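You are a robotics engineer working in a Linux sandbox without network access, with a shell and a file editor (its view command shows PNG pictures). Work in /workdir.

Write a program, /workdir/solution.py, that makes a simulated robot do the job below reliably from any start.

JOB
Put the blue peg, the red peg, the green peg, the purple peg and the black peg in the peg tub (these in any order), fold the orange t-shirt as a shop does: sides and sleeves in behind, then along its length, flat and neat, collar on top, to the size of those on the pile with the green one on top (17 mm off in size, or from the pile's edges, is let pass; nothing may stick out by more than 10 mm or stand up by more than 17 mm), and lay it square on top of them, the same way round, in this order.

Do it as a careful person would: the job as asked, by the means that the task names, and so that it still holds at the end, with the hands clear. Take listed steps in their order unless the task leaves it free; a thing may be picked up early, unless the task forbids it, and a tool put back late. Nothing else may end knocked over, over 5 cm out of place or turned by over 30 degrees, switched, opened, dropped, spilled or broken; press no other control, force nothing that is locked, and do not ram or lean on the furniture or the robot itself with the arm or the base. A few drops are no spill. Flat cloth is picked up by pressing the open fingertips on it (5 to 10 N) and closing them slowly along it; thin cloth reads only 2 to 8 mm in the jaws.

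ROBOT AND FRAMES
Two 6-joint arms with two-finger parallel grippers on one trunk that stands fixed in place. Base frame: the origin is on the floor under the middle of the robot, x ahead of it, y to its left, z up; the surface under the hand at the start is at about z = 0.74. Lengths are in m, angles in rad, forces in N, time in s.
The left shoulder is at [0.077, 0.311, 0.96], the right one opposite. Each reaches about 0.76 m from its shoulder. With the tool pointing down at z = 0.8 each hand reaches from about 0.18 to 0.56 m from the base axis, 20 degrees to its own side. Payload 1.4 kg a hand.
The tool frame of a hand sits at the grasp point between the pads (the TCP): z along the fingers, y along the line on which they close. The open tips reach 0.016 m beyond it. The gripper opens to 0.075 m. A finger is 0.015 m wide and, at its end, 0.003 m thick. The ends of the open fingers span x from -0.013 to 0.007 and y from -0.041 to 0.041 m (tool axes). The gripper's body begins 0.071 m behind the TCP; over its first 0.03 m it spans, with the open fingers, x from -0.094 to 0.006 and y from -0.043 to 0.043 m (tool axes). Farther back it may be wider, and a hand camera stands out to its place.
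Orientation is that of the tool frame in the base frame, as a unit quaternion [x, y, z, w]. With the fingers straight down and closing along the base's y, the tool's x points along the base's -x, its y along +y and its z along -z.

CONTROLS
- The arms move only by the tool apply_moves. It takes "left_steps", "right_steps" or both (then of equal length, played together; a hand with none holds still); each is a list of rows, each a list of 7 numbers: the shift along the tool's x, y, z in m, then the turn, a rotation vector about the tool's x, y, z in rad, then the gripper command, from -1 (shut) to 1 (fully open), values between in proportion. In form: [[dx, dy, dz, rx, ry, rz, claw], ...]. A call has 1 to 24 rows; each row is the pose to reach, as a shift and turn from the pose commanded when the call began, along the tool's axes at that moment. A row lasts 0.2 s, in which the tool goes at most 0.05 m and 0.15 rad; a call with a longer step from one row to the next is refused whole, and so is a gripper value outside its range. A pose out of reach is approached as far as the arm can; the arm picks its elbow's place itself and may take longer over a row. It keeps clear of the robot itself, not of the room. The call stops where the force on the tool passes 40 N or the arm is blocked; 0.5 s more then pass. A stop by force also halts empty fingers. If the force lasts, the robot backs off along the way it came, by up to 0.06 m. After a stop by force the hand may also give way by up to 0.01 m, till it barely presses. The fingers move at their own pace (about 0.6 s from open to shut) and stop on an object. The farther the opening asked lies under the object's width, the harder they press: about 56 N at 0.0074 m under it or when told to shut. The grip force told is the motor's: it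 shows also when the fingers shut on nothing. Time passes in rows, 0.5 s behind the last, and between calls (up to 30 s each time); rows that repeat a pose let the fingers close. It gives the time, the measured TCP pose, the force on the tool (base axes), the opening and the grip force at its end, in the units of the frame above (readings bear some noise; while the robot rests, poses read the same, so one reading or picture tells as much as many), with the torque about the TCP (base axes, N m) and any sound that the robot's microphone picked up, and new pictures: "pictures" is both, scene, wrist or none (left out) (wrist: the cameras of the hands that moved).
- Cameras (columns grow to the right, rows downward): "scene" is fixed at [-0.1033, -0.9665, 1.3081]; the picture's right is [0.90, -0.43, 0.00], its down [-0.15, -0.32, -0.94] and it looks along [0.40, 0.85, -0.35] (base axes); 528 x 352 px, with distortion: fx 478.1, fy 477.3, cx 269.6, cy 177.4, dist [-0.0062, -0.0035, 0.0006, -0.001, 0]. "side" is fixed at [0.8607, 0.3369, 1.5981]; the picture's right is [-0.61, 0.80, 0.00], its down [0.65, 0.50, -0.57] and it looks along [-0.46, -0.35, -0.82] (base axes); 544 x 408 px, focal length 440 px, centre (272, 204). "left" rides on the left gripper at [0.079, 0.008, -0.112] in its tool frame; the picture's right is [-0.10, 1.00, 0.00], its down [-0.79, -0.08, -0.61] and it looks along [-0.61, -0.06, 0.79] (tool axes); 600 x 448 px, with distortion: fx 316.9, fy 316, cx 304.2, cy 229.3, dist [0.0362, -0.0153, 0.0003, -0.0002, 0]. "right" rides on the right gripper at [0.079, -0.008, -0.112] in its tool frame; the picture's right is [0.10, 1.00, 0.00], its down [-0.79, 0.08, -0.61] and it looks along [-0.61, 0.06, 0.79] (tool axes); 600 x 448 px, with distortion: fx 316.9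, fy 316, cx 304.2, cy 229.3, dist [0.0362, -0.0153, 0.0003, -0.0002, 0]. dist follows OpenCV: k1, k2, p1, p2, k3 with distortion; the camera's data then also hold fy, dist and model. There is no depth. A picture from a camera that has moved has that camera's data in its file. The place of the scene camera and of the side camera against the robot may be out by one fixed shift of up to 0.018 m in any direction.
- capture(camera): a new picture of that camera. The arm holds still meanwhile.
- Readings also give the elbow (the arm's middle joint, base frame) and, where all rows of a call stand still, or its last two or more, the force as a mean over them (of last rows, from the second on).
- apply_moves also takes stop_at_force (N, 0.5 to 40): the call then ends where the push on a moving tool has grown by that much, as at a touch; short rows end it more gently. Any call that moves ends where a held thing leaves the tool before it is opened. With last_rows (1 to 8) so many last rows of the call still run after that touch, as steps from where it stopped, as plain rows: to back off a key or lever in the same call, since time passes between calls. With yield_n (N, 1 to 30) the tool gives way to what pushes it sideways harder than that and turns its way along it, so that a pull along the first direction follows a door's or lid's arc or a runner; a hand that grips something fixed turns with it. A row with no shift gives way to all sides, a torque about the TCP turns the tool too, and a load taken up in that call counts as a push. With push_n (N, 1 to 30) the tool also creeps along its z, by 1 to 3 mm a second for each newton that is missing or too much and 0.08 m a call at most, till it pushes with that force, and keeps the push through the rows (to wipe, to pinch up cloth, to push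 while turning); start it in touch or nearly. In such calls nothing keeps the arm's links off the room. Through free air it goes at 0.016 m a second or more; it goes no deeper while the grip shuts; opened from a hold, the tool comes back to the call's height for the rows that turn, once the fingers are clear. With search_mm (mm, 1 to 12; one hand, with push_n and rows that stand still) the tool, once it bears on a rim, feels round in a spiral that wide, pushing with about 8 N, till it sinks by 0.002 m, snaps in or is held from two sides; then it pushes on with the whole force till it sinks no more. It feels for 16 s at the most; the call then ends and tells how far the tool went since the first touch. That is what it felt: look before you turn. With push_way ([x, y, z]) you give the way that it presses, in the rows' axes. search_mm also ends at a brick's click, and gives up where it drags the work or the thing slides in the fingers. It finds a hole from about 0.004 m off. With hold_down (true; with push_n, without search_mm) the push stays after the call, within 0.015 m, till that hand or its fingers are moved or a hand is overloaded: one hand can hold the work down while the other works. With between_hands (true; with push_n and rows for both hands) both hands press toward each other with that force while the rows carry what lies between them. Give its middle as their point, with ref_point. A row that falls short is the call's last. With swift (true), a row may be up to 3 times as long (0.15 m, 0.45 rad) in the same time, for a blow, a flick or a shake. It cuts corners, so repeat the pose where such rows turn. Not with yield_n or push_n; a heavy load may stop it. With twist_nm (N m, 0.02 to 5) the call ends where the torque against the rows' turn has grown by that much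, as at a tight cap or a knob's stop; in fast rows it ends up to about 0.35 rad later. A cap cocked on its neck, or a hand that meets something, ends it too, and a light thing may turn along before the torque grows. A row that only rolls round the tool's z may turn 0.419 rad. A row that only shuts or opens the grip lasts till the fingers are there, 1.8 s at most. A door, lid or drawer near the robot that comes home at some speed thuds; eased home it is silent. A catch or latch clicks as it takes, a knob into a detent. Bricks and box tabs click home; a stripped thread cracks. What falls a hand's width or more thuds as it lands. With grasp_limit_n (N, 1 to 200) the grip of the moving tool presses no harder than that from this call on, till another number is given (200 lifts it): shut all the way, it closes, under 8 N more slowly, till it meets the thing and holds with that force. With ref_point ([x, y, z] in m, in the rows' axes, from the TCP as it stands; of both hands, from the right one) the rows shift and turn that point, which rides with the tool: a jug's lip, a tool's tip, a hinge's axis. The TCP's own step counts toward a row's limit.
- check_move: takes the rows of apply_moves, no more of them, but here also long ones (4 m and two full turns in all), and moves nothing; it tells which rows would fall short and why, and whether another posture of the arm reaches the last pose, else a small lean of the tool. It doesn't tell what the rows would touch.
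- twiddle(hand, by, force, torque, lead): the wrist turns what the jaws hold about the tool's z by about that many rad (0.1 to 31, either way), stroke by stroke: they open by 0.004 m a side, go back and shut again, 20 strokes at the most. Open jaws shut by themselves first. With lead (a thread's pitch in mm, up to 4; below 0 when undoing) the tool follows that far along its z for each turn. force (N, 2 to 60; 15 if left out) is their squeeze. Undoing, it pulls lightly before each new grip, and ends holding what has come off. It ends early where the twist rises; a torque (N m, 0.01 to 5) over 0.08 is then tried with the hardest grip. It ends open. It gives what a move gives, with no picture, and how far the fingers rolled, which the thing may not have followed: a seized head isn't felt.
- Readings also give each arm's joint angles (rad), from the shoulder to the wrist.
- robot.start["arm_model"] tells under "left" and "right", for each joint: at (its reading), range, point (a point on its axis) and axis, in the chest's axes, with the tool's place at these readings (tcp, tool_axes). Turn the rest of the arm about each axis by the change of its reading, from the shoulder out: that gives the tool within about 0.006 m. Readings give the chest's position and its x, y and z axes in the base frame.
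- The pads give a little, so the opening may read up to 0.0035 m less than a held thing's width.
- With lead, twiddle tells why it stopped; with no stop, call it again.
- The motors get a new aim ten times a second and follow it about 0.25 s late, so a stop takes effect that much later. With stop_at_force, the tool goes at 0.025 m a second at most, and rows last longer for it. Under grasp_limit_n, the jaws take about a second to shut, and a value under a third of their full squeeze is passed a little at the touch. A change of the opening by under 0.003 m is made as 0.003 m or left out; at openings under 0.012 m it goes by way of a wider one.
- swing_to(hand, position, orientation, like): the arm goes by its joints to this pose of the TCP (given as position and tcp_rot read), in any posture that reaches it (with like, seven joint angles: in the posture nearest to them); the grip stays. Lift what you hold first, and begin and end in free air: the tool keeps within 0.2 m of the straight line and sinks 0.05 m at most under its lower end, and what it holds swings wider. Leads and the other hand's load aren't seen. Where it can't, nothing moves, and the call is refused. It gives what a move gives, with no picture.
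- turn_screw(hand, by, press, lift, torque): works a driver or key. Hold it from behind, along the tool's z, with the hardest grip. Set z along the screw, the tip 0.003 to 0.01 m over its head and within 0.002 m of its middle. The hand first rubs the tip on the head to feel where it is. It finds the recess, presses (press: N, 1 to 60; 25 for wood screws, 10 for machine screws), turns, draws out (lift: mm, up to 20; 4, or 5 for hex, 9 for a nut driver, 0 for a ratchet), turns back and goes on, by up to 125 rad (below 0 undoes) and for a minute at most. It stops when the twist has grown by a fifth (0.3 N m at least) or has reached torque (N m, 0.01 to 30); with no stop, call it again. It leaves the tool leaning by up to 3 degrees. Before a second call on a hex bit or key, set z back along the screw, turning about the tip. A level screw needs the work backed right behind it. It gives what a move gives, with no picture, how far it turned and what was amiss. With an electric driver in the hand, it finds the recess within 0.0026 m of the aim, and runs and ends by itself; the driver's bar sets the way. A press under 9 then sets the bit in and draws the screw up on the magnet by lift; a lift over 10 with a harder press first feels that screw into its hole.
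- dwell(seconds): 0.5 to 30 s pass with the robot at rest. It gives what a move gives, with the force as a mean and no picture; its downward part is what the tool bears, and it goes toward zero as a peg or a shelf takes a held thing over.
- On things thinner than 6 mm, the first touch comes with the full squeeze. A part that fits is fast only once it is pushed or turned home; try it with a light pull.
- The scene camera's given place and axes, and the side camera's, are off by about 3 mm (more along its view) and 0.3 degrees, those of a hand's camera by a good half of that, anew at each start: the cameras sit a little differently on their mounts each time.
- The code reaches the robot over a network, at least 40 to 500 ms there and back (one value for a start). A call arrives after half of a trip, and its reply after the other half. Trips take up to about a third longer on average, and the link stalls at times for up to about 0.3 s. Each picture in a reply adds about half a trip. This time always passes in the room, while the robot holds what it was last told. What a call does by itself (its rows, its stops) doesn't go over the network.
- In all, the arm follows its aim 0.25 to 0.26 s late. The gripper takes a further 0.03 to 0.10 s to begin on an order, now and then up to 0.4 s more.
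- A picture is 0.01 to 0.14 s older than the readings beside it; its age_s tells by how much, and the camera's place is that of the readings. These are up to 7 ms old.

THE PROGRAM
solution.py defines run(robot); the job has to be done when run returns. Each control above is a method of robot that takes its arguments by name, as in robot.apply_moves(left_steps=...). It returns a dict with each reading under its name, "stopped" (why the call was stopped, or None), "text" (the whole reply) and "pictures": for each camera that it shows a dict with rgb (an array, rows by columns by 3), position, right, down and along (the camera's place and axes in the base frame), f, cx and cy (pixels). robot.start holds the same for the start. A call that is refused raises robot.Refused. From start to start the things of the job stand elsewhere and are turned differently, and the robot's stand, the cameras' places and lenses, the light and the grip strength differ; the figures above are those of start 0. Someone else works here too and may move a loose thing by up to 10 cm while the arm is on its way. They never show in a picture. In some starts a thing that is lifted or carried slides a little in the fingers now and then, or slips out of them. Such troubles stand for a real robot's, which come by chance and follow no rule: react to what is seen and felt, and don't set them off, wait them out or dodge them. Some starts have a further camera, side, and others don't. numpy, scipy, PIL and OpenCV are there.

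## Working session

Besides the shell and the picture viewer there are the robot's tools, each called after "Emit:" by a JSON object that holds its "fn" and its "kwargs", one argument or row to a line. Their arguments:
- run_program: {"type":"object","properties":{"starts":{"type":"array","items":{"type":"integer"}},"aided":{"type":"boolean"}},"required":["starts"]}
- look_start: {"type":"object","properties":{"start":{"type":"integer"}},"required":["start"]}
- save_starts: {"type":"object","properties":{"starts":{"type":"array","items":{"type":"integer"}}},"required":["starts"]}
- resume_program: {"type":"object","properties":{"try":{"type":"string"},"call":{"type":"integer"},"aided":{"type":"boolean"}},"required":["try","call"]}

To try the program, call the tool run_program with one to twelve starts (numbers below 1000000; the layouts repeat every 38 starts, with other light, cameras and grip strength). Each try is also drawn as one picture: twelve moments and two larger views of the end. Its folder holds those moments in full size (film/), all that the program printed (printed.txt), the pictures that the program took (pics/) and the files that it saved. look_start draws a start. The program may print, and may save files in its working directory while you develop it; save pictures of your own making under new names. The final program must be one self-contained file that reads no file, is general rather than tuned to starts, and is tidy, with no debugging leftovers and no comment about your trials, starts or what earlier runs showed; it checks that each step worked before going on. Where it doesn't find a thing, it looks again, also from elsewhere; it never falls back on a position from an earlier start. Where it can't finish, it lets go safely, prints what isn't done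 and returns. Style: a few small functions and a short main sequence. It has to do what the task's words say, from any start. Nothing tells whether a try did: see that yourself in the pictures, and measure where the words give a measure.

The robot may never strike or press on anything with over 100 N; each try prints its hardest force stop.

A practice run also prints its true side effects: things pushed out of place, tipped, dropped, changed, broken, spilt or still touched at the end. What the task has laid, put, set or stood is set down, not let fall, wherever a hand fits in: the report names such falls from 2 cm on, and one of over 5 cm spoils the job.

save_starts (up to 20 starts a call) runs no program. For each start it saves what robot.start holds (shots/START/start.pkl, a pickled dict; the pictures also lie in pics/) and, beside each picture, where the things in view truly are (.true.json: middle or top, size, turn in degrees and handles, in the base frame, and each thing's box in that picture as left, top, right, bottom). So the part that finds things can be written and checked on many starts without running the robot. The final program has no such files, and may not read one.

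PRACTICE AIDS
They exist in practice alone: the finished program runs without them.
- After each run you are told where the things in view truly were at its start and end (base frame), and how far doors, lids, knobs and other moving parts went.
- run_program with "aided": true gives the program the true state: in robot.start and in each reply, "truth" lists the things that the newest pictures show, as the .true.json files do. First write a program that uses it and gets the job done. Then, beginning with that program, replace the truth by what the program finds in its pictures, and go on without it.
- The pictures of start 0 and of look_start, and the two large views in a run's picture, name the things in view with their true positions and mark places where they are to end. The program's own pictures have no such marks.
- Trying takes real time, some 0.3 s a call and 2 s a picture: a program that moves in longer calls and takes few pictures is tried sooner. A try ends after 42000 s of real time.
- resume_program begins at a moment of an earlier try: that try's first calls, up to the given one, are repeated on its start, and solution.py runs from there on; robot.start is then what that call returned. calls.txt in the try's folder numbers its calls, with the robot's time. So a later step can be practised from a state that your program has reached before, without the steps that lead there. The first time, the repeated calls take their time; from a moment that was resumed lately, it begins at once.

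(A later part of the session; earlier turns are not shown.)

Emit:
{"fn": "run_program", "kwargs": {
  "starts": [416,254,233,228,229,230,238,245,249,251,252,263],
  "aided": true
}}

```text
start 416: the program ran to its end; ended at 777 s after 427 calls; force stops 0; side effects: none; picture: runs/023_start416/film.png
truly, at the start (base frame, m): blue peg middle [0.268, 0.271, 0.748], turned 7.0 degrees; peg tub top [0.602, 0.181, 0.744], turned 141.0 degrees; red peg middle [0.256, 0.209, 0.748], turned 11.0 degrees; green peg middle [0.277, 0.062, 0.748], turned 23.0 degrees; purple peg middle [0.384, 0.262, 0.748], turned 97.0 degrees; black peg middle [0.346, 0.127, 0.748], turned 17.0 degrees; orange t-shirt middle [0.489, -0.18, 0.742], its own corners (two of the hem, then the upper outer ends) [[0.257, -0.347, 0.742], [0.258, -0.014, 0.742], [0.603, 0.072, 0.743], [0.604, -0.433, 0.743]], the middle of its top edge [0.692, -0.18, 0.742], 100% lying open; peg tub middle [0.602, 0.181, 0.77], turned -129.0 degrees
truly, at the end (base frame, m): blue peg middle [0.617, 0.176, 0.752], turned -25.0 degrees; peg tub top [0.604, 0.184, 0.744], turned 141.0 degrees; red peg middle [0.613, 0.21, 0.752], turned -23.0 degrees; green peg middle [0.586, 0.159, 0.752], turned 143.0 degrees; purple peg middle [0.606, 0.172, 0.771], turned 166.0 degrees; black peg middle [0.613, 0.203, 0.768], turned -9.0 degrees; orange t-shirt middle [0.471, -0.619, 0.795], its own corners (two of the hem, then the upper outer ends) [[0.584, -0.568, 0.787], [0.569, -0.655, 0.793], [0.498, -0.54, 0.791], [0.501, -0.681, 0.8]], the middle of its top edge [0.582, -0.625, 0.784], 24% lying open; folded green t-shirt middle [0.485, -0.616, 0.771], turned -85.0 degrees; folded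 cream t-shirt middle [0.487, -0.611, 0.75], turned -88.0 degrees; peg tub middle [0.604, 0.184, 0.77], turned -129.0 degrees

start 254: the program ran to its end; ended at 191 s after 121 calls; force stops 0; side effects: none; picture: runs/023_start254/film.png
truly, at the start (base frame, m): blue peg middle [0.311, 0.212, 0.748], turned 13.0 degrees; peg tub top [0.541, 0.076, 0.744], turned 152.0 degrees; red peg middle [0.362, 0.014, 0.748], turned 2.0 degrees; green peg middle [0.256, -0.035, 0.748], turned 178.0 degrees; purple peg middle [0.324, 0.142, 0.748], turned 18.0 degrees; black peg middle [0.279, 0.072, 0.748], turned -1.0 degrees; orange t-shirt middle [0.445, -0.3, 0.742], its own corners (two of the hem, then the upper outer ends) [[0.214, -0.467, 0.742], [0.213, -0.134, 0.742], [0.559, -0.048, 0.743], [0.558, -0.552, 0.742]], the middle of its top edge [0.648, -0.3, 0.742], 100% lying open; peg tub middle [0.541, 0.076, 0.77], turned -118.0 degrees
truly, at the end (base frame, m): blue peg middle [0.537, 0.085, 0.773], turned -29.0 degrees; peg tub top [0.541, 0.076, 0.744], turned 152.0 degrees; red peg middle [0.543, 0.076, 0.755], turned -23.0 degrees; green peg middle [0.524, 0.054, 0.752], turned 154.0 degrees; purple peg middle [0.52, 0.031, 0.755], turned -29.0 degrees; black peg middle [0.542, 0.102, 0.752], turned -19.0 degrees; orange t-shirt middle [0.445, -0.3, 0.742], its own corners (two of the hem, then the upper outer ends) [[0.214, -0.467, 0.742], [0.213, -0.134, 0.742], [0.559, -0.048, 0.743], [0.558, -0.552, 0.742]], the middle of its top edge [0.648, -0.3, 0.742], 100% lying open; peg tub middle [0.541, 0.076, 0.77], turned -118.0 degrees
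Not done: put the pegs in the tub; fold the t-shirt; lay it square on the pile (a peg is out of reach).

start 233: the program ran to its end; ended at 607 s after 371 calls; force stops 0; side effects: none; picture: runs/023_start233/film.png
truly, at the start (base frame, m): blue peg middle [0.315, 0.249, 0.748], turned -11.0 degrees; peg tub top [0.573, 0.256, 0.744], turned 173.0 degrees; red peg middle [0.383, 0.073, 0.748], turned -30.0 degrees; green peg middle [0.311, 0.169, 0.748], turned 10.0 degrees; purple peg middle [0.434, 0.256, 0.748], turned -8.0 degrees; black peg middle [0.504, 0.11, 0.748], turned 38.0 degrees; orange t-shirt middle [0.491, -0.158, 0.742], its own corners (two of the hem, then the upper outer ends) [[0.256, -0.32, 0.742], [0.263, 0.013, 0.742], [0.611, 0.091, 0.743], [0.6, -0.413, 0.743]], the middle of its top edge [0.694, -0.163, 0.742], 100% lying open; peg tub middle [0.573, 0.256, 0.77], turned -97.0 degrees
truly, at the end (base frame, m): blue peg middle [0.58, 0.243, 0.755], turned -3.0 degrees; red peg middle [0.574, 0.278, 0.752], turned -5.0 degrees; green peg middle [0.57, 0.223, 0.752], turned -9.0 degrees; purple peg middle [0.583, 0.281, 0.768], turned -6.0 degrees; black peg middle [0.574, 0.26, 0.772], turned -4.0 degrees; orange t-shirt middle [0.385, -0.541, 0.794], its own corners (two of the hem, then the upper outer ends) [[0.483, -0.493, 0.786], [0.479, -0.599, 0.788], [0.425, -0.486, 0.792], [0.416, -0.608, 0.798]], the middle of its top edge [0.505, -0.551, 0.782], 28% lying open; folded green t-shirt middle [0.391, -0.534, 0.771], turned -93.0 degrees; folded cream t-shirt middle [0.39, -0.536, 0.75], turned -96.0 degrees; peg tub middle [0.574, 0.259, 0.77], turned -97.0 degrees

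start 228: the program ran to its end; ended at 734 s after 405 calls; force stops 0; side effects: none; picture: runs/023_start228/film.png
truly, at the start (base frame, m): blue peg middle [0.342, 0.19, 0.748], turned 8.0 degrees; peg tub top [0.652, 0.103, 0.744], turned 171.0 degrees; red peg middle [0.425, -0.021, 0.748], turned 23.0 degrees; green peg middle [0.295, -0.01, 0.748], turned 1.0 degrees; purple peg middle [0.521, 0.152, 0.748], turned -44.0 degrees; black peg middle [0.412, 0.082, 0.748], turned 53.0 degrees; orange t-shirt middle [0.566, -0.274, 0.742], its own corners (two of the hem, then the upper outer ends) [[0.336, -0.442, 0.742], [0.333, -0.109, 0.742], [0.679, -0.021, 0.743], [0.682, -0.526, 0.743]], the middle of its top edge [0.769, -0.273, 0.742], 100% lying open; peg tub middle [0.652, 0.103, 0.77], turned -99.0 degrees
truly, at the end (base frame, m): blue peg middle [0.657, 0.069, 0.752], turned -9.0 degrees; peg tub top [0.655, 0.103, 0.744], turned 171.0 degrees; red peg middle [0.674, 0.123, 0.752], turned 0.0 degrees; green peg middle [0.634, 0.094, 0.774], turned -24.0 degrees; purple peg middle [0.636, 0.121, 0.769], turned -11.0 degrees; black peg middle [0.652, 0.09, 0.755], turned -8.0 degrees; orange t-shirt middle [0.516, -0.692, 0.793], its own corners (two of the hem, then the upper outer ends) [[0.615, -0.686, 0.787], [0.597, -0.752, 0.786], [0.568, -0.633, 0.793], [0.545, -0.749, 0.795]], the middle of its top edge [0.632, -0.714, 0.783], 28% lying open; folded green t-shirt middle [0.521, -0.691, 0.771], turned -100.0 degrees; folded cream t-shirt middle [0.521, -0.692, 0.75], turned -103.0 degrees

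start 229: the program ran to its end; ended at 875 s after 408 calls; force stops 0; side effects: wj pile was pushed out of place; picture: runs/023_start229/film.png
truly, at the start (base frame, m): blue peg middle [0.327, 0.371, 0.748], turned -19.0 degrees; peg tub top [0.584, 0.292, 0.744], turned 150.0 degrees; red peg middle [0.283, 0.116, 0.748], turned -11.0 degrees; green peg middle [0.274, 0.259, 0.748], turned -143.0 degrees; purple peg middle [0.438, 0.16, 0.748], turned -3.0 degrees; black peg middle [0.399, 0.219, 0.748], turned 12.0 degrees; orange t-shirt middle [0.469, -0.149, 0.742], its own corners (two of the hem, then the upper outer ends) [[0.241, -0.32, 0.742], [0.234, 0.013, 0.742], [0.579, 0.106, 0.743], [0.589, -0.399, 0.743]], the middle of its top edge [0.672, -0.145, 0.742], 100% lying open; peg tub middle [0.584, 0.292, 0.77], turned -120.0 degrees
truly, at the end (base frame, m): blue peg middle [0.594, 0.29, 0.755], turned 2.0 degrees; peg tub top [0.585, 0.292, 0.744], turned 150.0 degrees; red peg middle [0.544, 0.259, 0.752], turned -28.0 degrees; green peg middle [0.592, 0.325, 0.752], turned 158.0 degrees; purple peg middle [0.595, 0.319, 0.768], turned -3.0 degrees; black peg middle [0.6, 0.274, 0.755], turned 2.0 degrees; orange t-shirt middle [0.37, -0.559, 0.793], its own corners (two of the hem, then the upper outer ends) [[0.477, -0.566, 0.786], [0.437, -0.641, 0.786], [0.432, -0.523, 0.793], [0.378, -0.628, 0.796]], the middle of its top edge [0.471, -0.616, 0.782], 28% lying open; folded green t-shirt middle [0.369, -0.565, 0.771], turned -122.0 degrees; folded cream t-shirt middle [0.368, -0.558, 0.75], turned -125.0 degrees; peg tub middle [0.585, 0.292, 0.77], turned -120.0 degrees

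start 230: the program ran to its end; ended at 658 s after 376 calls; force stops 0; side effects: none; picture: runs/023_start230/film.png
truly, at the start (base frame, m): blue peg middle [0.325, 0.356, 0.748], turned -26.0 degrees; peg tub top [0.59, 0.294, 0.744], turned -168.0 degrees; red peg middle [0.311, 0.255, 0.748], turned 12.0 degrees; green peg middle [0.422, 0.153, 0.748], turned 32.0 degrees; purple peg middle [0.44, 0.329, 0.748], turned -15.0 degrees; black peg middle [0.514, 0.11, 0.748], turned -3.0 degrees; orange t-shirt middle [0.551, -0.112, 0.742], its own corners (two of the hem, then the upper outer ends) [[0.323, -0.283, 0.742], [0.316, 0.05, 0.742], [0.661, 0.142, 0.743], [0.671, -0.362, 0.743]], the middle of its top edge [0.754, -0.108, 0.742], 100% lying open; peg tub middle [0.59, 0.294, 0.77], turned -78.0 degrees
truly, at the end (base frame, m): blue peg middle [0.598, 0.321, 0.752], turned 10.0 degrees; peg tub top [0.59, 0.298, 0.744], turned -168.0 degrees; red peg middle [0.592, 0.268, 0.752], turned 2.0 degrees; green peg middle [0.601, 0.291, 0.755], turned 4.0 degrees; purple peg middle [0.596, 0.286, 0.775], turned 0.0 degrees; black peg middle [0.597, 0.322, 0.768], turned 9.0 degrees; orange t-shirt middle [0.403, -0.507, 0.794], its own corners (two of the hem, then the upper outer ends) [[0.499, -0.45, 0.787], [0.511, -0.552, 0.786], [0.429, -0.451, 0.795], [0.433, -0.547, 0.809]], the middle of its top edge [0.514, -0.49, 0.783], 27% lying open; folded green t-shirt middle [0.404, -0.508, 0.771], turned -82.0 degrees; folded cream t-shirt middle [0.405, -0.501, 0.75], turned -85.0 degrees; peg tub middle [0.59, 0.298, 0.77], turned -78.0 degrees

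start 238: the program ran to its end; ended at 885 s after 527 calls; force stops 1, the hardest at 40 N; side effects: wj pile was pushed out of place; picture: runs/023_start238/film.png
truly, at the start (base frame, m): blue peg middle [0.351, 0.228, 0.748], turned 9.0 degrees; peg tub top [0.65, 0.173, 0.744], turned 169.0 degrees; red peg middle [0.332, 0.151, 0.748], turned -24.0 degrees; green peg middle [0.396, -0.013, 0.748], turned -23.0 degrees; purple peg middle [0.476, 0.243, 0.748], turned 114.0 degrees; black peg middle [0.488, 0.078, 0.748], turned -21.0 degrees; orange t-shirt middle [0.494, -0.251, 0.742], its own corners (two of the hem, then the upper outer ends) [[0.263, -0.419, 0.742], [0.262, -0.086, 0.742], [0.608, 0.002, 0.743], [0.61, -0.503, 0.743]], the middle of its top edge [0.697, -0.25, 0.742], 100% lying open; peg tub middle [0.65, 0.173, 0.77], turned -101.0 degrees
truly, at the end (base frame, m): blue peg middle [0.663, 0.162, 0.752], turned -2.0 degrees; peg tub top [0.654, 0.179, 0.744], turned 168.0 degrees; red peg middle [0.656, 0.133, 0.752], turned -5.0 degrees; green peg middle [0.652, 0.205, 0.752], turned 3.0 degrees; purple peg middle [0.655, 0.181, 0.773], turned 168.0 degrees; black peg middle [0.656, 0.182, 0.755], turned -1.0 degrees; orange t-shirt middle [0.394, -0.563, 0.795], its own corners (two of the hem, then the upper outer ends) [[0.487, -0.473, 0.783], [0.485, -0.588, 0.787], [0.421, -0.499, 0.797], [0.447, -0.626, 0.795]], the middle of its top edge [0.502, -0.552, 0.783], 27% lying open; folded green t-shirt middle [0.399, -0.561, 0.771], turned -74.0 degrees; folded cream t-shirt middle [0.376, -0.543, 0.75], turned -83.0 degrees
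Not done: lay it square on the pile (the pile is not back in its place).

start 245: the program ran to its end; ended at 705 s after 422 calls; force stops 0; side effects: none; picture: runs/023_start245/film.png
truly, at the start (base frame, m): blue peg middle [0.398, 0.118, 0.748], turned 21.0 degrees; peg tub top [0.694, 0.048, 0.744], turned -158.0 degrees; red peg middle [0.351, 0.048, 0.748], turned -147.0 degrees; green peg middle [0.392, -0.031, 0.748], turned 15.0 degrees; purple peg middle [0.552, 0.112, 0.748], turned 70.0 degrees; black peg middle [0.469, 0.04, 0.748], turned 13.0 degrees; orange t-shirt middle [0.539, -0.335, 0.742], its own corners (two of the hem, then the upper outer ends) [[0.32, -0.517, 0.742], [0.296, -0.185, 0.742], [0.636, -0.075, 0.743], [0.671, -0.578, 0.743]], the middle of its top edge [0.741, -0.32, 0.742], 100% lying open; peg tub middle [0.694, 0.048, 0.77], turned -68.0 degrees
truly, at the end (base frame, m): blue peg middle [0.703, 0.0, 0.762], turned 24.0 degrees; peg tub top [0.699, 0.049, 0.744], turned -158.0 degrees; red peg middle [0.697, 0.028, 0.752], turned 162.0 degrees; green peg middle [0.714, 0.052, 0.752], turned -35.0 degrees; purple peg middle [0.7, 0.044, 0.768], turned 170.0 degrees; black peg middle [0.721, 0.08, 0.761], turned -43.0 degrees; orange t-shirt middle [0.483, -0.692, 0.798], its own corners (two of the hem, then the upper outer ends) [[0.558, -0.679, 0.792], [0.565, -0.752, 0.786], [0.548, -0.652, 0.807], [0.496, -0.766, 0.804]], the middle of its top edge [0.586, -0.735, 0.783], 25% lying open; folded green t-shirt middle [0.488, -0.696, 0.771], turned -107.0 degrees; folded cream t-shirt middle [0.487, -0.693, 0.75], turned -110.0 degrees

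start 249: the program ran to its end; ended at 823 s after 457 calls; force stops 0; side effects: none; picture: runs/023_start249/film.png
truly, at the start (base frame, m): blue peg middle [0.303, 0.343, 0.748], turned 172.0 degrees; peg tub top [0.618, 0.227, 0.744], turned -148.0 degrees; red peg middle [0.288, 0.292, 0.748], turned -7.0 degrees; green peg middle [0.267, 0.082, 0.748], turned -31.0 degrees; purple peg middle [0.478, 0.309, 0.748], turned 72.0 degrees; black peg middle [0.405, 0.094, 0.748], turned -4.0 degrees; orange t-shirt middle [0.436, -0.123, 0.742], its own corners (two of the hem, then the upper outer ends) [[0.211, -0.298, 0.742], [0.198, 0.034, 0.742], [0.541, 0.134, 0.743], [0.561, -0.37, 0.743]], the middle of its top edge [0.639, -0.115, 0.742], 100% lying open; peg tub middle [0.618, 0.227, 0.77], turned -58.0 degrees
truly, at the end (base frame, m): blue peg middle [0.614, 0.21, 0.755], turned 179.0 degrees; peg tub top [0.619, 0.222, 0.744], turned -148.0 degrees; red peg middle [0.638, 0.238, 0.752], turned -14.0 degrees; green peg middle [0.623, 0.187, 0.752], turned 5.0 degrees; purple peg middle [0.63, 0.235, 0.768], turned -11.0 degrees; black peg middle [0.632, 0.209, 0.774], turned -14.0 degrees; orange t-shirt middle [0.379, -0.573, 0.797], its own corners (two of the hem, then the upper outer ends) [[0.479, -0.543, 0.783], [0.465, -0.632, 0.789], [0.439, -0.523, 0.803], [0.408, -0.646, 0.805]], the middle of its top edge [0.488, -0.595, 0.783], 26% lying open; folded green t-shirt middle [0.383, -0.57, 0.771], turned -101.0 degrees; folded cream t-shirt middle [0.383, -0.571, 0.75], turned -103.0 degrees; peg tub middle [0.619, 0.222, 0.77], turned -58.0 degrees

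start 251: the program ran to its end; ended at 677 s after 414 calls; force stops 0; side effects: none; picture: runs/023_start251/film.png
truly, at the start (base frame, m): blue peg middle [0.401, 0.206, 0.748], turned 32.0 degrees; peg tub top [0.68, 0.114, 0.744], turned 167.0 degrees; red peg middle [0.379, 0.115, 0.748], turned 4.0 degrees; green peg middle [0.389, 0.02, 0.748], turned -8.0 degrees; purple peg middle [0.544, 0.153, 0.748], turned -19.0 degrees; black peg middle [0.485, 0.004, 0.748], turned 19.0 degrees; orange t-shirt middle [0.539, -0.273, 0.742], its own corners (two of the hem, then the upper outer ends) [[0.319, -0.454, 0.742], [0.297, -0.122, 0.742], [0.637, -0.014, 0.743], [0.67, -0.517, 0.743]], the middle of its top edge [0.741, -0.26, 0.742], 100% lying open; peg tub middle [0.68, 0.114, 0.77], turned -103.0 degrees
truly, at the end (base frame, m): blue peg middle [0.682, 0.086, 0.768], turned 6.0 degrees; peg tub top [0.679, 0.115, 0.744], turned 167.0 degrees; red peg middle [0.683, 0.14, 0.752], turned -6.0 degrees; green peg middle [0.668, 0.091, 0.752], turned -16.0 degrees; purple peg middle [0.687, 0.136, 0.768], turned -6.0 degrees; black peg middle [0.687, 0.11, 0.784], turned -22.0 degrees; orange t-shirt middle [0.477, -0.73, 0.794], its own corners (two of the hem, then the upper outer ends) [[0.578, -0.721, 0.793], [0.566, -0.797, 0.789], [0.535, -0.681, 0.799], [0.496, -0.79, 0.796]], the middle of its top edge [0.586, -0.757, 0.783], 27% lying open; folded green t-shirt middle [0.481, -0.723, 0.771], turned -100.0 degrees; folded cream t-shirt middle [0.481, -0.724, 0.75], turned -103.0 degrees

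start 252: the program ran to its end; ended at 682 s after 414 calls; force stops 1, the hardest at 40 N; side effects: none; picture: runs/023_start252/film.png
truly, at the start (base frame, m): blue peg middle [0.423, 0.27, 0.748], turned -20.0 degrees; peg tub top [0.707, 0.121, 0.744], turned 154.0 degrees; red peg middle [0.36, 0.149, 0.748], turned -1.0 degrees; green peg middle [0.41, -0.002, 0.748], turned 12.0 degrees; purple peg middle [0.406, 0.198, 0.748], turned 175.0 degrees; black peg middle [0.437, 0.092, 0.748], turned -7.0 degrees; orange t-shirt middle [0.609, -0.233, 0.742], its own corners (two of the hem, then the upper outer ends) [[0.388, -0.413, 0.742], [0.368, -0.081, 0.742], [0.708, 0.026, 0.743], [0.739, -0.478, 0.743]], the middle of its top edge [0.811, -0.221, 0.742], 100% lying open; peg tub middle [0.707, 0.121, 0.77], turned -116.0 degrees
truly, at the end (base frame, m): blue peg middle [0.71, 0.113, 0.768], turned -30.0 degrees; peg tub top [0.707, 0.122, 0.744], turned 153.0 degrees; red peg middle [0.699, 0.098, 0.752], turned -34.0 degrees; green peg middle [0.731, 0.125, 0.752], turned -19.0 degrees; purple peg middle [0.699, 0.085, 0.768], turned 164.0 degrees; black peg middle [0.732, 0.125, 0.768], turned -28.0 degrees; orange t-shirt middle [0.579, -0.635, 0.793], its own corners (two of the hem, then the upper outer ends) [[0.684, -0.604, 0.79], [0.667, -0.69, 0.786], [0.607, -0.573, 0.79], [0.615, -0.687, 0.802]], the middle of its top edge [0.694, -0.639, 0.784], 27% lying open; folded green t-shirt middle [0.585, -0.626, 0.771], turned -89.0 degrees

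start 263: the program ran to its end; ended at 739 s after 395 calls; force stops 0; side effects: none; picture: runs/023_start263/film.png
truly, at the start (base frame, m): blue peg middle [0.387, 0.305, 0.748], turned 121.0 degrees; peg tub top [0.703, 0.163, 0.744], turned -173.0 degrees; red peg middle [0.348, 0.204, 0.748], turned -6.0 degrees; green peg middle [0.507, 0.069, 0.748], turned -42.0 degrees; purple peg middle [0.558, 0.29, 0.748], turned 0.0 degrees; black peg middle [0.535, 0.156, 0.748], turned -28.0 degrees; orange t-shirt middle [0.555, -0.199, 0.742], its own corners (two of the hem, then the upper outer ends) [[0.319, -0.36, 0.742], [0.328, -0.027, 0.742], [0.677, 0.05, 0.743], [0.663, -0.455, 0.743]], the middle of its top edge [0.758, -0.205, 0.742], 100% lying open; peg tub middle [0.703, 0.163, 0.77], turned -83.0 degrees
truly, at the end (base frame, m): blue peg middle [0.713, 0.154, 0.755], turned -170.0 degrees; peg tub top [0.7, 0.165, 0.744], turned -173.0 degrees; red peg middle [0.719, 0.136, 0.752], turned 8.0 degrees; green peg middle [0.719, 0.18, 0.755], turned 4.0 degrees; purple peg middle [0.706, 0.171, 0.773], turned -9.0 degrees; black peg middle [0.705, 0.204, 0.752], turned 7.0 degrees; orange t-shirt middle [0.515, -0.582, 0.793], its own corners (two of the hem, then the upper outer ends) [[0.61, -0.522, 0.79], [0.619, -0.617, 0.786], [0.537, -0.525, 0.791], [0.549, -0.632, 0.795]], the middle of its top edge [0.629, -0.563, 0.783], 27% lying open; folded green t-shirt middle [0.53, -0.576, 0.771], turned -76.0 degrees; folded cream t-shirt middle [0.53, -0.568, 0.75], turned -79.0 degrees
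```

```bash
cd /workdir; grep -H "STOPPED\|SHORT\|RETRY\|NOT DONE\|ASTRAY\|LAID\|NUDGE" runs/023*/dev.txt | sed 's/runs.023_start//; s/.dev.txt//' | cut -c1-170; echo; tail -22 runs/023_start254/dev.txt | cut -c1-190
```

```text
228:[568.7|5734] #296 LAID [0.0022 0.0004] -1.4209 [0.2318 0.1906]
228:[568.7|5734] NUDGE [-0.0022 -0.0004] [-0.0118 -0.0024] 1.4209 3.0
228:[587.2|5914] #306 NUDGED [ 0.0032 -0.0014] -1.687 [0.2332 0.1908] [ 0.001  -0.0018]
229:[703.6|6552] #316 LAID [0.0059 0.0073] 3.5688 [0.2315 0.19  ]
229:[703.6|6552] NUDGE [-0.0063 -0.007 ] [-0.0081 -0.0089] -3.5688 5.0
229:[724.0|6717] #325 NUDGED [0.0061 0.0044] 3.1398 [0.2317 0.1899] [ 0.    -0.003]
230:[547.8|5508] #304 LAID [0.0073 0.003 ] 0.0963 [0.2303 0.1887]
230:[547.8|5508] NUDGE [-0.0073 -0.003 ] [-0.0111 -0.0045] -0.0963 3.0
230:[566.0|5721] #314 NUDGED [0.0071 0.0009] -0.8326 [0.2298 0.1884] [-0.0001 -0.0021]
233:[503.6|4734] #296 LAID [ 0.0014 -0.0014] -1.0886 [0.2323 0.1946]
233:[503.6|4734] NUDGE [-0.0015  0.0014] [-0.0086  0.0083] 1.0886 5.0
233:[519.7|4922] #305 NUDGED [ 0.0024 -0.0026] -1.569 [0.2335 0.1955] [ 0.001  -0.0011]
238:[420.5|2936] #222 RETRY the shirt could not be pinched
238:[618.2|6030] #332 LAID [-0.0024  0.0125] -4.1058 [0.2231 0.1975]
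238:[618.2|6030] NUDGE [ 0.0032 -0.0123] [ 0.0032 -0.0123] 4.1058 3.0
238:[634.8|6185] #340 NUDGED [-0.0011  0.0114] -5.0991 [0.2228 0.199 ] [ 0.0014 -0.0011]
238:[724.2|6681] STOPPED 401 stopped in row 2 (right hand): the force on the tool passed its limit at 40 N (the reading
238:[881.1|7114] #526 NOT DONE ['lay it square on the pile'] the pile is not back in its place
245:[520.5|5432] #288 LAID [-0.0001  0.0012] -1.4525 [0.2249 0.1855]
245:[520.5|5432] NUDGE [ 0.0001 -0.0012] [ 0.001 -0.012] 1.4525 5.0
245:[538.3|5647] #298 NUDGED [ 0.0011 -0.0007] -1.8436 [0.2275 0.1871] [ 0.0013 -0.0019]
249:[409.4|2255] #207 RETRY the shirt could not be pinched
249:[641.8|5722] #335 LAID [ 0.0039 -0.0023] 0.3049 [0.2271 0.1828]
249:[641.8|5722] NUDGE [-0.0039  0.0024] [-0.0102  0.0063] -0.3049 5.0
249:[660.2|5923] #345 NUDGED [ 0.0038 -0.0038] 0.1811 [0.227  0.1838] [-0.0001 -0.0014]
251:[513.8|5655] #294 LAID [ 0.0024 -0.0097] -3.3292 [0.2257 0.1898]
251:[513.8|5655] NUDGE [-0.0029  0.0095] [-0.0035  0.0115] 3.3292 5.0
251:[528.6|5835] #302 NUDGED [ 0.0042 -0.0099] -3.3377 [0.2261 0.1902] [ 0.0018 -0.0001]
252:[ 72.5| 194] STOPPED 37 stopped in row 4 (left hand): the force on the tool passed its limit at 40 N (the readings
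252:[536.7|5144] #304 LAID [-0.0048 -0.0058] -4.7004 [0.2253 0.1816]
252:[536.7|5144] NUDGE [0.0043 0.0061] [0.0069 0.0098] 4.7004 3.0
252:[553.2|5308] #314 NUDGED [-0.0033 -0.0056] -4.2332 [0.2257 0.1831] [0.0015 0.0003]
254:[188.1| 551] #120 NOT DONE ['put the pegs in the tub', 'fold the t-shirt', 'lay it square on the pile'] a peg is out of reach
263:[607.0|5438] #308 LAID [-0.0084 -0.0016] -7.8543 [0.2281 0.192 ]
263:[607.0|5438] NUDGE [0.0081 0.0027] [0.0114 0.0038] 7.8543 5.0
263:[623.4|5640] #316 NUDGED [-0.0071 -0.0021] -7.6741 [0.2297 0.1917] [ 0.0013 -0.0003]
416:[593.3|5971] #308 LAID [-0.0086  0.0019] -5.7778 [0.2268 0.1738]
416:[593.3|5971] NUDGE [ 0.0087 -0.001 ] [ 0.0119 -0.0014] 5.7778 3.0
416:[611.5|6134] #317 NUDGED [-0.0063 -0.0003] -5.5174 [0.2272 0.1751] [ 0.0025 -0.002 ]

[ 64.0| 172] #36 grip err [-1.7 -1.6 -3.5] tilt 10 Fz 4.5 open 0.0208 grip 57.9
[ 67.9| 187] #39 tub [0.5471 0.0716 2.6647] [0.5519 0.069  2.6659] err [-0.2  1.1 -8.9] tilt 13 Fz -1.9 open 0.0208 grip 58.1
[ 74.3| 209] #44 down [0.5404 0.0526 0.7623] err [-0.8 -0.8  1.2] tilt 20 Fz 7.0 open 0.0208 grip 58.0
[ 80.0| 224] #47 black [0.2832 0.0667 3.1342] [0.2816 0.0636 3.1139]
[ 87.3| 242] #52 grip err [ 0.2 -1.4  0.2] tilt 4 Fz 4.4 open 0.021 grip 57.7
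[ 90.5| 255] #55 tub [0.5519 0.069  2.6659] [0.5496 0.0715 2.6616] err [-0.9  0.3  3.4] tilt 15 Fz -1.6 open 0.021 grip 58.4
[ 96.8| 275] #60 down [0.5547 0.0908 0.7602] err [-2.   2.   3.4] tilt 20 Fz 7.2 open 0.0208 grip 58.0
[102.9| 292] #63 purple [0.3296 0.1368 0.3265] [0.3274 0.1332 0.3374]
[111.2| 314] #68 grip err [-1.8  0.7 -2.2] tilt 20 Fz 6.8 open 0.0206 grip 58.0
[115.0| 330] #71 tub [0.5496 0.0715 2.6616] [0.5473 0.0701 2.6693] err [-1.5 -1.7  0.3] tilt 15 Fz -1.8 open 0.0206 grip 58.1
[120.5| 348] #75 down [0.5409 0.0565 0.76  ] err [-4.7  0.7  3. ] tilt 19 Fz 8.3 open 0.0204 grip 58.3
[125.7| 362] #78 red [0.3696 0.008  3.198 ] [0.3696 0.003  3.2182]
[133.5| 382] #83 grip err [-2.9  2.7 -0.1] tilt 20 Fz 4.5 open 0.0206 grip 57.7
[137.2| 397] #86 tub [0.5473 0.0701 2.6693] None err [ 3.5 -0.3  2.6] tilt 15 Fz -1.5 open 0.0206 grip 57.6
[149.9| 441] #95 down [0.5492 0.0874 0.76  ] err [-1.7 -1.5  5.3] tilt 20 Fz 7.4 open 0.0206 grip 58.0
[159.3| 464] #100 blue [0.3345 0.1786 0.1873] [0.3127 0.2032 0.2478]
[160.8| 468] #102 blue [0.3127 0.2032 0.2478] [0.3137 0.2045 0.2588]
[168.9| 486] #107 grip err [-3.   1.2 -2. ] tilt 15 Fz 5.1 open 0.0206 grip 57.5
[172.7| 499] #110 tub [0.5428 0.0738 2.6801] None err [ 3.  -1.   1.4] tilt 15 Fz -1.3 open 0.0206 grip 57.2
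[185.5| 543] #119 down [0.5499 0.0869 0.7623] err [-6.4 -0.7  5.3] tilt 19 Fz 11.9 open 0.0206 grip 57.5
[188.1| 551] #120 NOT DONE ['put the pegs in the tub', 'fold the t-shirt', 'lay it square on the pile'] a peg is out of reach
[190.9| 556] FINISHED
```

```bash
cd /workdir; for n in 229 238; do echo == $n; grep "#[0-9]* pile" runs/023_start$n/dev.txt | cut -c1-120; sed -n '/NUDGED/,$p' runs/023_start$n/dev.txt | grep -v " leg \| touch " | cut -c1-175; done
```

```text
== 229
[258.0| 718] #115 pile [ 0.4218 -0.5878 -0.4472] TRUE [0.418, -0.587] -118.0
[576.4|4735] #257 pile [ 0.4216 -0.5878 -0.4469] TRUE [0.418, -0.587] -118.0
[614.6|4863] #271 pile [ 0.3959 -0.2414  0.0697] TRUE [0.396, -0.243] -88.0
[724.0|6717] #325 NUDGED [0.0061 0.0044] 3.1398 [0.2317 0.1899] [ 0.    -0.003]
[724.0|6717] #325 home [ 0.0016 -0.3473] 29.5992
[724.0|6717] #325 push -1.5708 [-0.013   0.0945] [ 0.3959 -0.2414  0.0697] to [ 0.4066 -0.3368  0.1657] of 9 9
[743.0|6800] #335 pushed err [0.2 2.4 0.1] tilt 29 Fz -2.3 open 0.0 grip 40.7
[749.9|6827] #339 packet [ 0.4138 -0.3234  0.2164] [0.2278 0.1898] fit [0.2155 0.1796] 0.0015 TRUE [0.404, -0.327]  top 0.815
[749.9|6827] #339 home [-0.0491 -0.2599] 38.0066
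[749.9|6827] #339 push -1.5708 [0.013  0.0945] [ 0.4138 -0.3234  0.2164] to [ 0.4305 -0.4179  0.1204] of 9 9
[773.8|6944] #353 pushed err [-0.4  0.5 -3. ] tilt 37 Fz -1.1 open 0.0 grip 40.9
[780.7|6971] #357 packet [ 0.4167 -0.4104 -0.0168] [0.2277 0.1889] fit [0.2142 0.1756] 0.0014 TRUE [0.404, -0.408]  top 0.815
[780.7|6971] #357 home [ 0.0079 -0.1773] 24.6453
[780.7|6972] #357 push -1.5708 [0.     0.0945] [ 0.4167 -0.4104 -0.0168] to [ 0.4151 -0.5064 -0.0168] of 9 9
[802.1|7085] #369 pushed err [-0.3  0.8 -3.1] tilt 38 Fz -2.9 open 0.0 grip 40.3
[809.4|7117] #373 packet [ 0.4082 -0.4991 -0.0493] [0.2283 0.1899] fit [0.2131 0.1745] 0.0018 TRUE [0.395, -0.496]  top 0.815
[809.4|7117] #373 home [ 0.0178 -0.0879] 22.7799
[809.4|7117] #373 push -1.5708 [0.026  0.0945] [ 0.4082 -0.4991 -0.0493] to [ 0.3981 -0.5824 -0.2173] of 8 8
[832.2|7247] #386 pushed err [ 9.7  1.1 23.4] tilt 39 Fz 3.1 open 0.0 grip 40.8
[839.3|7287] #390 packet [ 0.3894 -0.5515 -0.4479] [0.2269 0.1843] fit [0.2139 0.1763] 0.0015 TRUE [0.376, -0.547]  top 0.815
[841.6|7294] #392 packet [ 0.389  -0.552  -0.4434] [0.2271 0.189 ] fit [0.2143 0.1756] 0.0015 TRUE [0.376, -0.547]  top 0.815
[841.6|7294] #392 home [ 0.0448 -0.0184] 0.1994
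[841.6|7294] #392 push -1.5708 [0.     0.0945] [ 0.389  -0.552  -0.4434] to [ 0.3787 -0.5736 -0.4434] of 3 3
[861.8|7342] #403 pushed err [ 0.9  0.4 -2. ] tilt 38 Fz -1.6 open 0.0 grip 41.3
[868.6|7366] #407 packet [ 0.3827 -0.5657 -0.4602] [0.227  0.1893] fit [0.2147 0.1757] 0.0015 TRUE [0.37, -0.559]  top 0.815
[868.6|7366] #407 home [ 0.0447 -0.0025] -0.7623
[875.1|7378] FINISHED
== 238
[232.7| 684] #120 pile [ 0.4559 -0.6186  0.4368] TRUE [0.455, -0.611] -67.0
[514.6|4539] #274 pile [ 0.4794 -0.6333  0.657 ] TRUE [0.478, -0.625] -54.0
[548.0|4664] #288 pile [ 0.3915 -0.2354  0.0663] TRUE [0.392, -0.233] -87.0
[634.8|6185] #340 NUDGED [-0.0011  0.0114] -5.0991 [0.2228 0.199 ] [ 0.0014 -0.0011]
[634.8|6185] #340 home [ 0.0614 -0.4029] -33.8464
[634.8|6185] #340 push -1.5708 [0.013  0.0945] [ 0.3915 -0.2354  0.0663] to [ 0.3938 -0.3313 -0.0297] of 9 9
[652.2|6296] #352 pushed err [-4.3  0.1 -1.7] tilt 38 Fz -2.3 open 0.0 grip 40.8
[658.2|6319] #356 packet [ 0.3732 -0.331  -0.266 ] [0.2225 0.1998] fit [0.2068 0.1826] 0.0028 TRUE [0.363, -0.338]  top 0.818
[658.2|6319] #356 home [ 0.182  -0.2637] -52.8842
[658.2|6319] #356 push -1.5708 [-0.0455  0.0945] [ 0.3732 -0.331  -0.266 ] to [ 0.3618 -0.4259  0.07  ] of 9 9
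[675.4|6437] #368 pushed err [-9.5  0.4 -0.2] tilt 38 Fz -2.1 open 0.0 grip 45.3
[681.7|6460] #372 packet [ 0.3725 -0.4322  0.5469] [0.2312 0.2093] fit [0.1919 0.1943] 0.0074 TRUE [0.363, -0.429]  top 0.818
[681.7|6460] #372 home [-0.0133 -0.2274] -6.3089
[681.7|6461] #372 push -1.5708 [0.013  0.0945] [ 0.3725 -0.4322  0.5469] to [ 0.4189 -0.5162  0.4509] of 9 9
[701.0|6600] #385 pushed err [-0.5  1.6 -0.3] tilt 38 Fz 1.2 open 0.0 grip 45.9
[707.2|6618] #389 packet [ 0.3899 -0.5342  0.2229] [0.2274 0.1877] fit [0.2199 0.1686] 0.0012 TRUE [0.385, -0.534]  top 0.818
[708.9|6622] #391 packet [ 0.3896 -0.526   0.0593] [0.2186 0.199 ] fit [0.1972 0.1732] 0.0033 TRUE [0.385, -0.534]  top 0.818
[708.9|6622] #391 home [ 0.0833 -0.1124] -34.2488
[708.9|6622] #391 push -1.5708 [-0.0455  0.0945] [ 0.3896 -0.526   0.0593] to [ 0.4092 -0.6195  0.3953] of 9 9
[724.2|6681] STOPPED 401 stopped in row 2 (right hand): the force on the tool passed its limit at 40 N (the reading
[726.1|6694] #403 pushed err [-0.4  0.4 -0.5] tilt 38 Fz 0.3 open 0.0 grip 0.2
[732.0|6706] #407 packet [ 0.402  -0.5695  0.4226] [0.2306 0.2068] fit [0.1906 0.2001] 0.0123 TRUE [0.394, -0.564]  top 0.816
[732.0|6706] #407 home [ 0.0444 -0.09  ] -13.4329
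[732.0|6706] #407 push 0.0 [-0.1145 -0.0715] [ 0.402  -0.5695  0.4226] to [ 0.4236 -0.5589  0.5546] of 3 3
[745.7|6732] #417 pushed err [ 0.3 -5.8  6.1] tilt 38 Fz 0.9 open 0.0 grip 45.7
[749.7|6743] #421 packet [ 0.3991 -0.562   0.4226] [0.2302 0.1879] fit [0.2216 0.1716] 0.0014 TRUE [0.394, -0.564]  top 0.816
[749.7|6743] #421 home [ 0.044 -0.098] -13.433
[749.7|6743] #421 push 0.0 [-0.1145 -0.0715] [ 0.3991 -0.562   0.4226] to [ 0.4206 -0.5515  0.5546] of 3 3
[763.5|6772] #431 pushed err [-1.7 -2.5  0.4] tilt 30 Fz 1.6 open 0.0 grip 45.1
[767.7|6797] #435 packet [ 0.3987 -0.5621  0.4138] [0.2296 0.1888] fit [0.2214 0.1715] 0.0014 TRUE [0.394, -0.563]  top 0.816
[767.7|6797] #435 home [ 0.0453 -0.0976] -13.9384
[767.7|6797] #435 push 0.0 [-0.1145 -0.0715] [ 0.3987 -0.5621  0.4138] to [ 0.4204 -0.5518  0.5458] of 3 3
[781.6|6826] #445 pushed err [ 1.9 -8.5 12.6] tilt 38 Fz 1.3 open 0.0 grip 45.2
[785.7|6838] #449 packet [ 0.3979 -0.561   0.4142] [0.2295 0.1871] fit [0.2213 0.1713] 0.0014 TRUE [0.394, -0.563]  top 0.816
[785.7|6838] #449 home [ 0.0455 -0.099 ] -13.9122
[785.7|6838] #449 push 0.0 [-0.1145 -0.0715] [ 0.3979 -0.561   0.4142] to [ 0.4195 -0.5506  0.5462] of 3 3
[801.4|6875] #461 pushed err [-0.7 -5.2  5.2] tilt 38 Fz 0.3 open 0.0 grip 45.2
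[805.5|6891] #465 packet [ 0.3987 -0.5608  0.4142] [0.2296 0.1867] fit [0.2214 0.1714] 0.0014 TRUE [0.394, -0.563]  top 0.816
[805.5|6891] #465 home [ 0.0447 -0.0989] -13.9137
[805.5|6891] #465 push 0.0 [-0.1145 -0.0715] [ 0.3987 -0.5608  0.4142] to [ 0.4203 -0.5504  0.5462] of 3 3
[819.2|6927] #475 pushed err [  4.8 -11.5  10. ] tilt 38 Fz 1.6 open 0.0 grip 45.4
[823.2|6941] #479 packet [ 0.3989 -0.5611  0.4142] [0.2297 0.1874] fit [0.2216 0.1716] 0.0014 TRUE [0.394, -0.563]  top 0.816
[823.2|6941] #479 home [ 0.0446 -0.0985] -13.9166
[823.2|6941] #479 push 0.0 [-0.1145 -0.0715] [ 0.3989 -0.5611  0.4142] to [ 0.4205 -0.5508  0.5462] of 3 3
[838.8|6984] #491 pushed err [ 0.6 -8.6  9. ] tilt 38 Fz 0.6 open 0.0 grip 45.6
[842.8|6999] #495 packet [ 0.3989 -0.5618  0.4139] [0.2297 0.1879] fit [0.2217 0.1717] 0.0013 TRUE [0.394, -0.563]  top 0.816
[842.8|6999] #495 home [ 0.0449 -0.0979] -13.9302
[842.8|6999] #495 push 0.0 [-0.1145 -0.0715] [ 0.3989 -0.5618  0.4139] to [ 0.4205 -0.5514  0.5459] of 3 3
[858.3|7042] #507 pushed err [ 0.6 -5.5  7.5] tilt 38 Fz 1.5 open 0.0 grip 45.3
[862.3|7061] #511 packet [ 0.3991 -0.5612  0.4131] [0.2299 0.1878] fit [0.2215 0.1717] 0.0014 TRUE [0.394, -0.563]  top 0.816
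[862.3|7062] #511 home [ 0.0446 -0.0982] -13.976
[862.3|7062] #511 push 0.0 [-0.1145 -0.0715] [ 0.3991 -0.5612  0.4131] to [ 0.4208 -0.5509  0.5451] of 3 3
[877.0|7101] #522 pushed err [ 5.1 -8.3  8.8] tilt 38 Fz 1.3 open 0.0 grip 44.5
[881.1|7114] #526 packet [ 0.3993 -0.5607  0.414 ] [0.2303 0.1869] fit [0.2216 0.1716] 0.0014 TRUE [0.394, -0.563]  top 0.816
[881.1|7114] #526 NOT DONE ['lay it square on the pile'] the pile is not back in its place
[884.6|7124] FINISHED
```

```bash
cd /workdir; sed -n '/^def push(/,/^def work_places/p' old/017/c_cloth.py | cut -c1-160; echo ======; sed -n '/^def push(/,/^def push_back/p' old/019/c_cloth.py | cut -c1-160
```

```text
def push(rig, start, goal):
    """Steers the pile towards a goal by pushing its left or its near side with the open fingertips; gives the pose aimed at."""
    arm, (ahead, left) = rig.right, local(start, goal)
    quarter, (depth, width) = (0.0, PACKET / 2) if ahead > -left else (-np.pi / 2, PACKET[::-1] / 2)
    path, facing = [start + [0, 0, quarter]], goal[2] + quarter
    while len(path) < P["leg"] and local(path[-1], goal)[0] > 0.004:
        yaw, way = path[-1][2], angle(goal[:2] - path[-1][:2])
        wanted = np.clip(np.clip(facing, way - 0.3, way + 0.3), facing - 0.2, facing + 0.2)
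        path.append(path[-1] + at(0.012 * heading(np.clip(way, yaw - P["slip"], yaw + P["slip"])), np.clip(wanted - yaw, -0.015, 0.015)))
    path = np.array(path)
    slip = np.mean([angle(local(a, b)) for a, b in zip(path, path[1:])] or [0])
    aside = np.clip(-depth * np.tan(slip) - (path[-1, 2] - path[0, 2]) / len(path), 0.055 - width, width - 0.055)
    rig.obstacles.pop("pile", None)

    def poses(flip, tilt, side):
        spots = [(path[0], 0.04), *((pose, 0.004) for pose in path)]
        hands = [(placed(pose, (-depth - off, aside), TABLE + 0.012), pointing(pose[2] + flip, rad(tilt), rad(side))) for pose, off in spots]
        return list(takewhile(lambda hand: arm.reaches(*hand), hands))

    hands = max((poses(*way, side) for side in (0, 9, -9) for way in ((0, 45), (np.pi, -30))), key=len)
    note(rig, "push", start, "to", path[len(hands) - 2], "of", len(path), len(hands) - 1, "aside", aside, "slip", slip)
    if len(hands) < 3:
        return start
    rig.go(arm, *hands[0], OPEN)
    rig.settle(arm, within=0.003)
    for p, R in hands[1:]:
        arm.line(p, R, pace=0.015)
    arm.stay()
    rig.play()
    note(rig, "pushed", arm=arm, snap=True)
    arm.line(p - 0.03 * heading(path[len(hands) - 2, 2]) + 0.01 * UP)
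    rig.play()
    return path[len(hands) - 2] - [0, 0, quarter]


def push_back(rig, see, pile, home):
    """Pushes the pile back to where it lay."""
    for attempt in range(5):
        pile = see(pile)
        way = local(pile, home)
        note(rig, "home", way, np.degrees(pile[2] - home[2]))
        if np.linalg.norm(way) < 0.02 + 0.003 * attempt or max(way[0], -way[1]) < 0.012:
            break
        pile = push(rig, pile, home)
    return pile


def work_places(rig, edge):
======
def push(rig, way, spot, path, height):
    """Pushes a side of the pile with the open fingertips, as far along a path as the hand gets; gives the pose aimed at."""
    arm = rig.right
    rig.obstacles.pop("pile", None)

    def poses(flip, tilt):
        stops = [(path[0], spot - 0.05 * way, 0.03), (path[0], spot - 0.025 * way, 0), *((pose, spot - 0.004 * way, 0) for pose in path)]
        hands = [(placed(pose, (c.real, c.imag), TABLE + height + up), pointing(pose[2] + np.angle(flip * way), rad(tilt)))
                 for pose, c, up in stops]
        return list(takewhile(lambda hand: arm.reaches(*hand), hands))

    hands = max(poses(-1, -30), poses(-1, -15), poses(1, 45), key=len)
    note(rig, "push", np.angle(way), np.array([spot.real, spot.imag]), path[0], "to", path[max(len(hands) - 3, 0)], "of", len(path), len(hands) - 2)
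    if len(hands) < 4:
        return path[0]
    rig.go(arm, *hands[0], OPEN)
    arm.line(*hands[1], pace=0.015)
    rig.settle(arm, within=0.003)
    for p, R in hands[2:]:
        arm.line(p, R, pace=0.015)
    arm.stay()
    rig.play()
    note(rig, "pushed", arm=arm, snap=True)
    arm.line(at(arm.pose()[0], p[2] + 0.015) - 0.025 * heading(path[len(hands) - 3, 2] + np.angle(way)))
    rig.play()
    return path[len(hands) - 3]


def push_back(rig, see, pile, home, edge):
```

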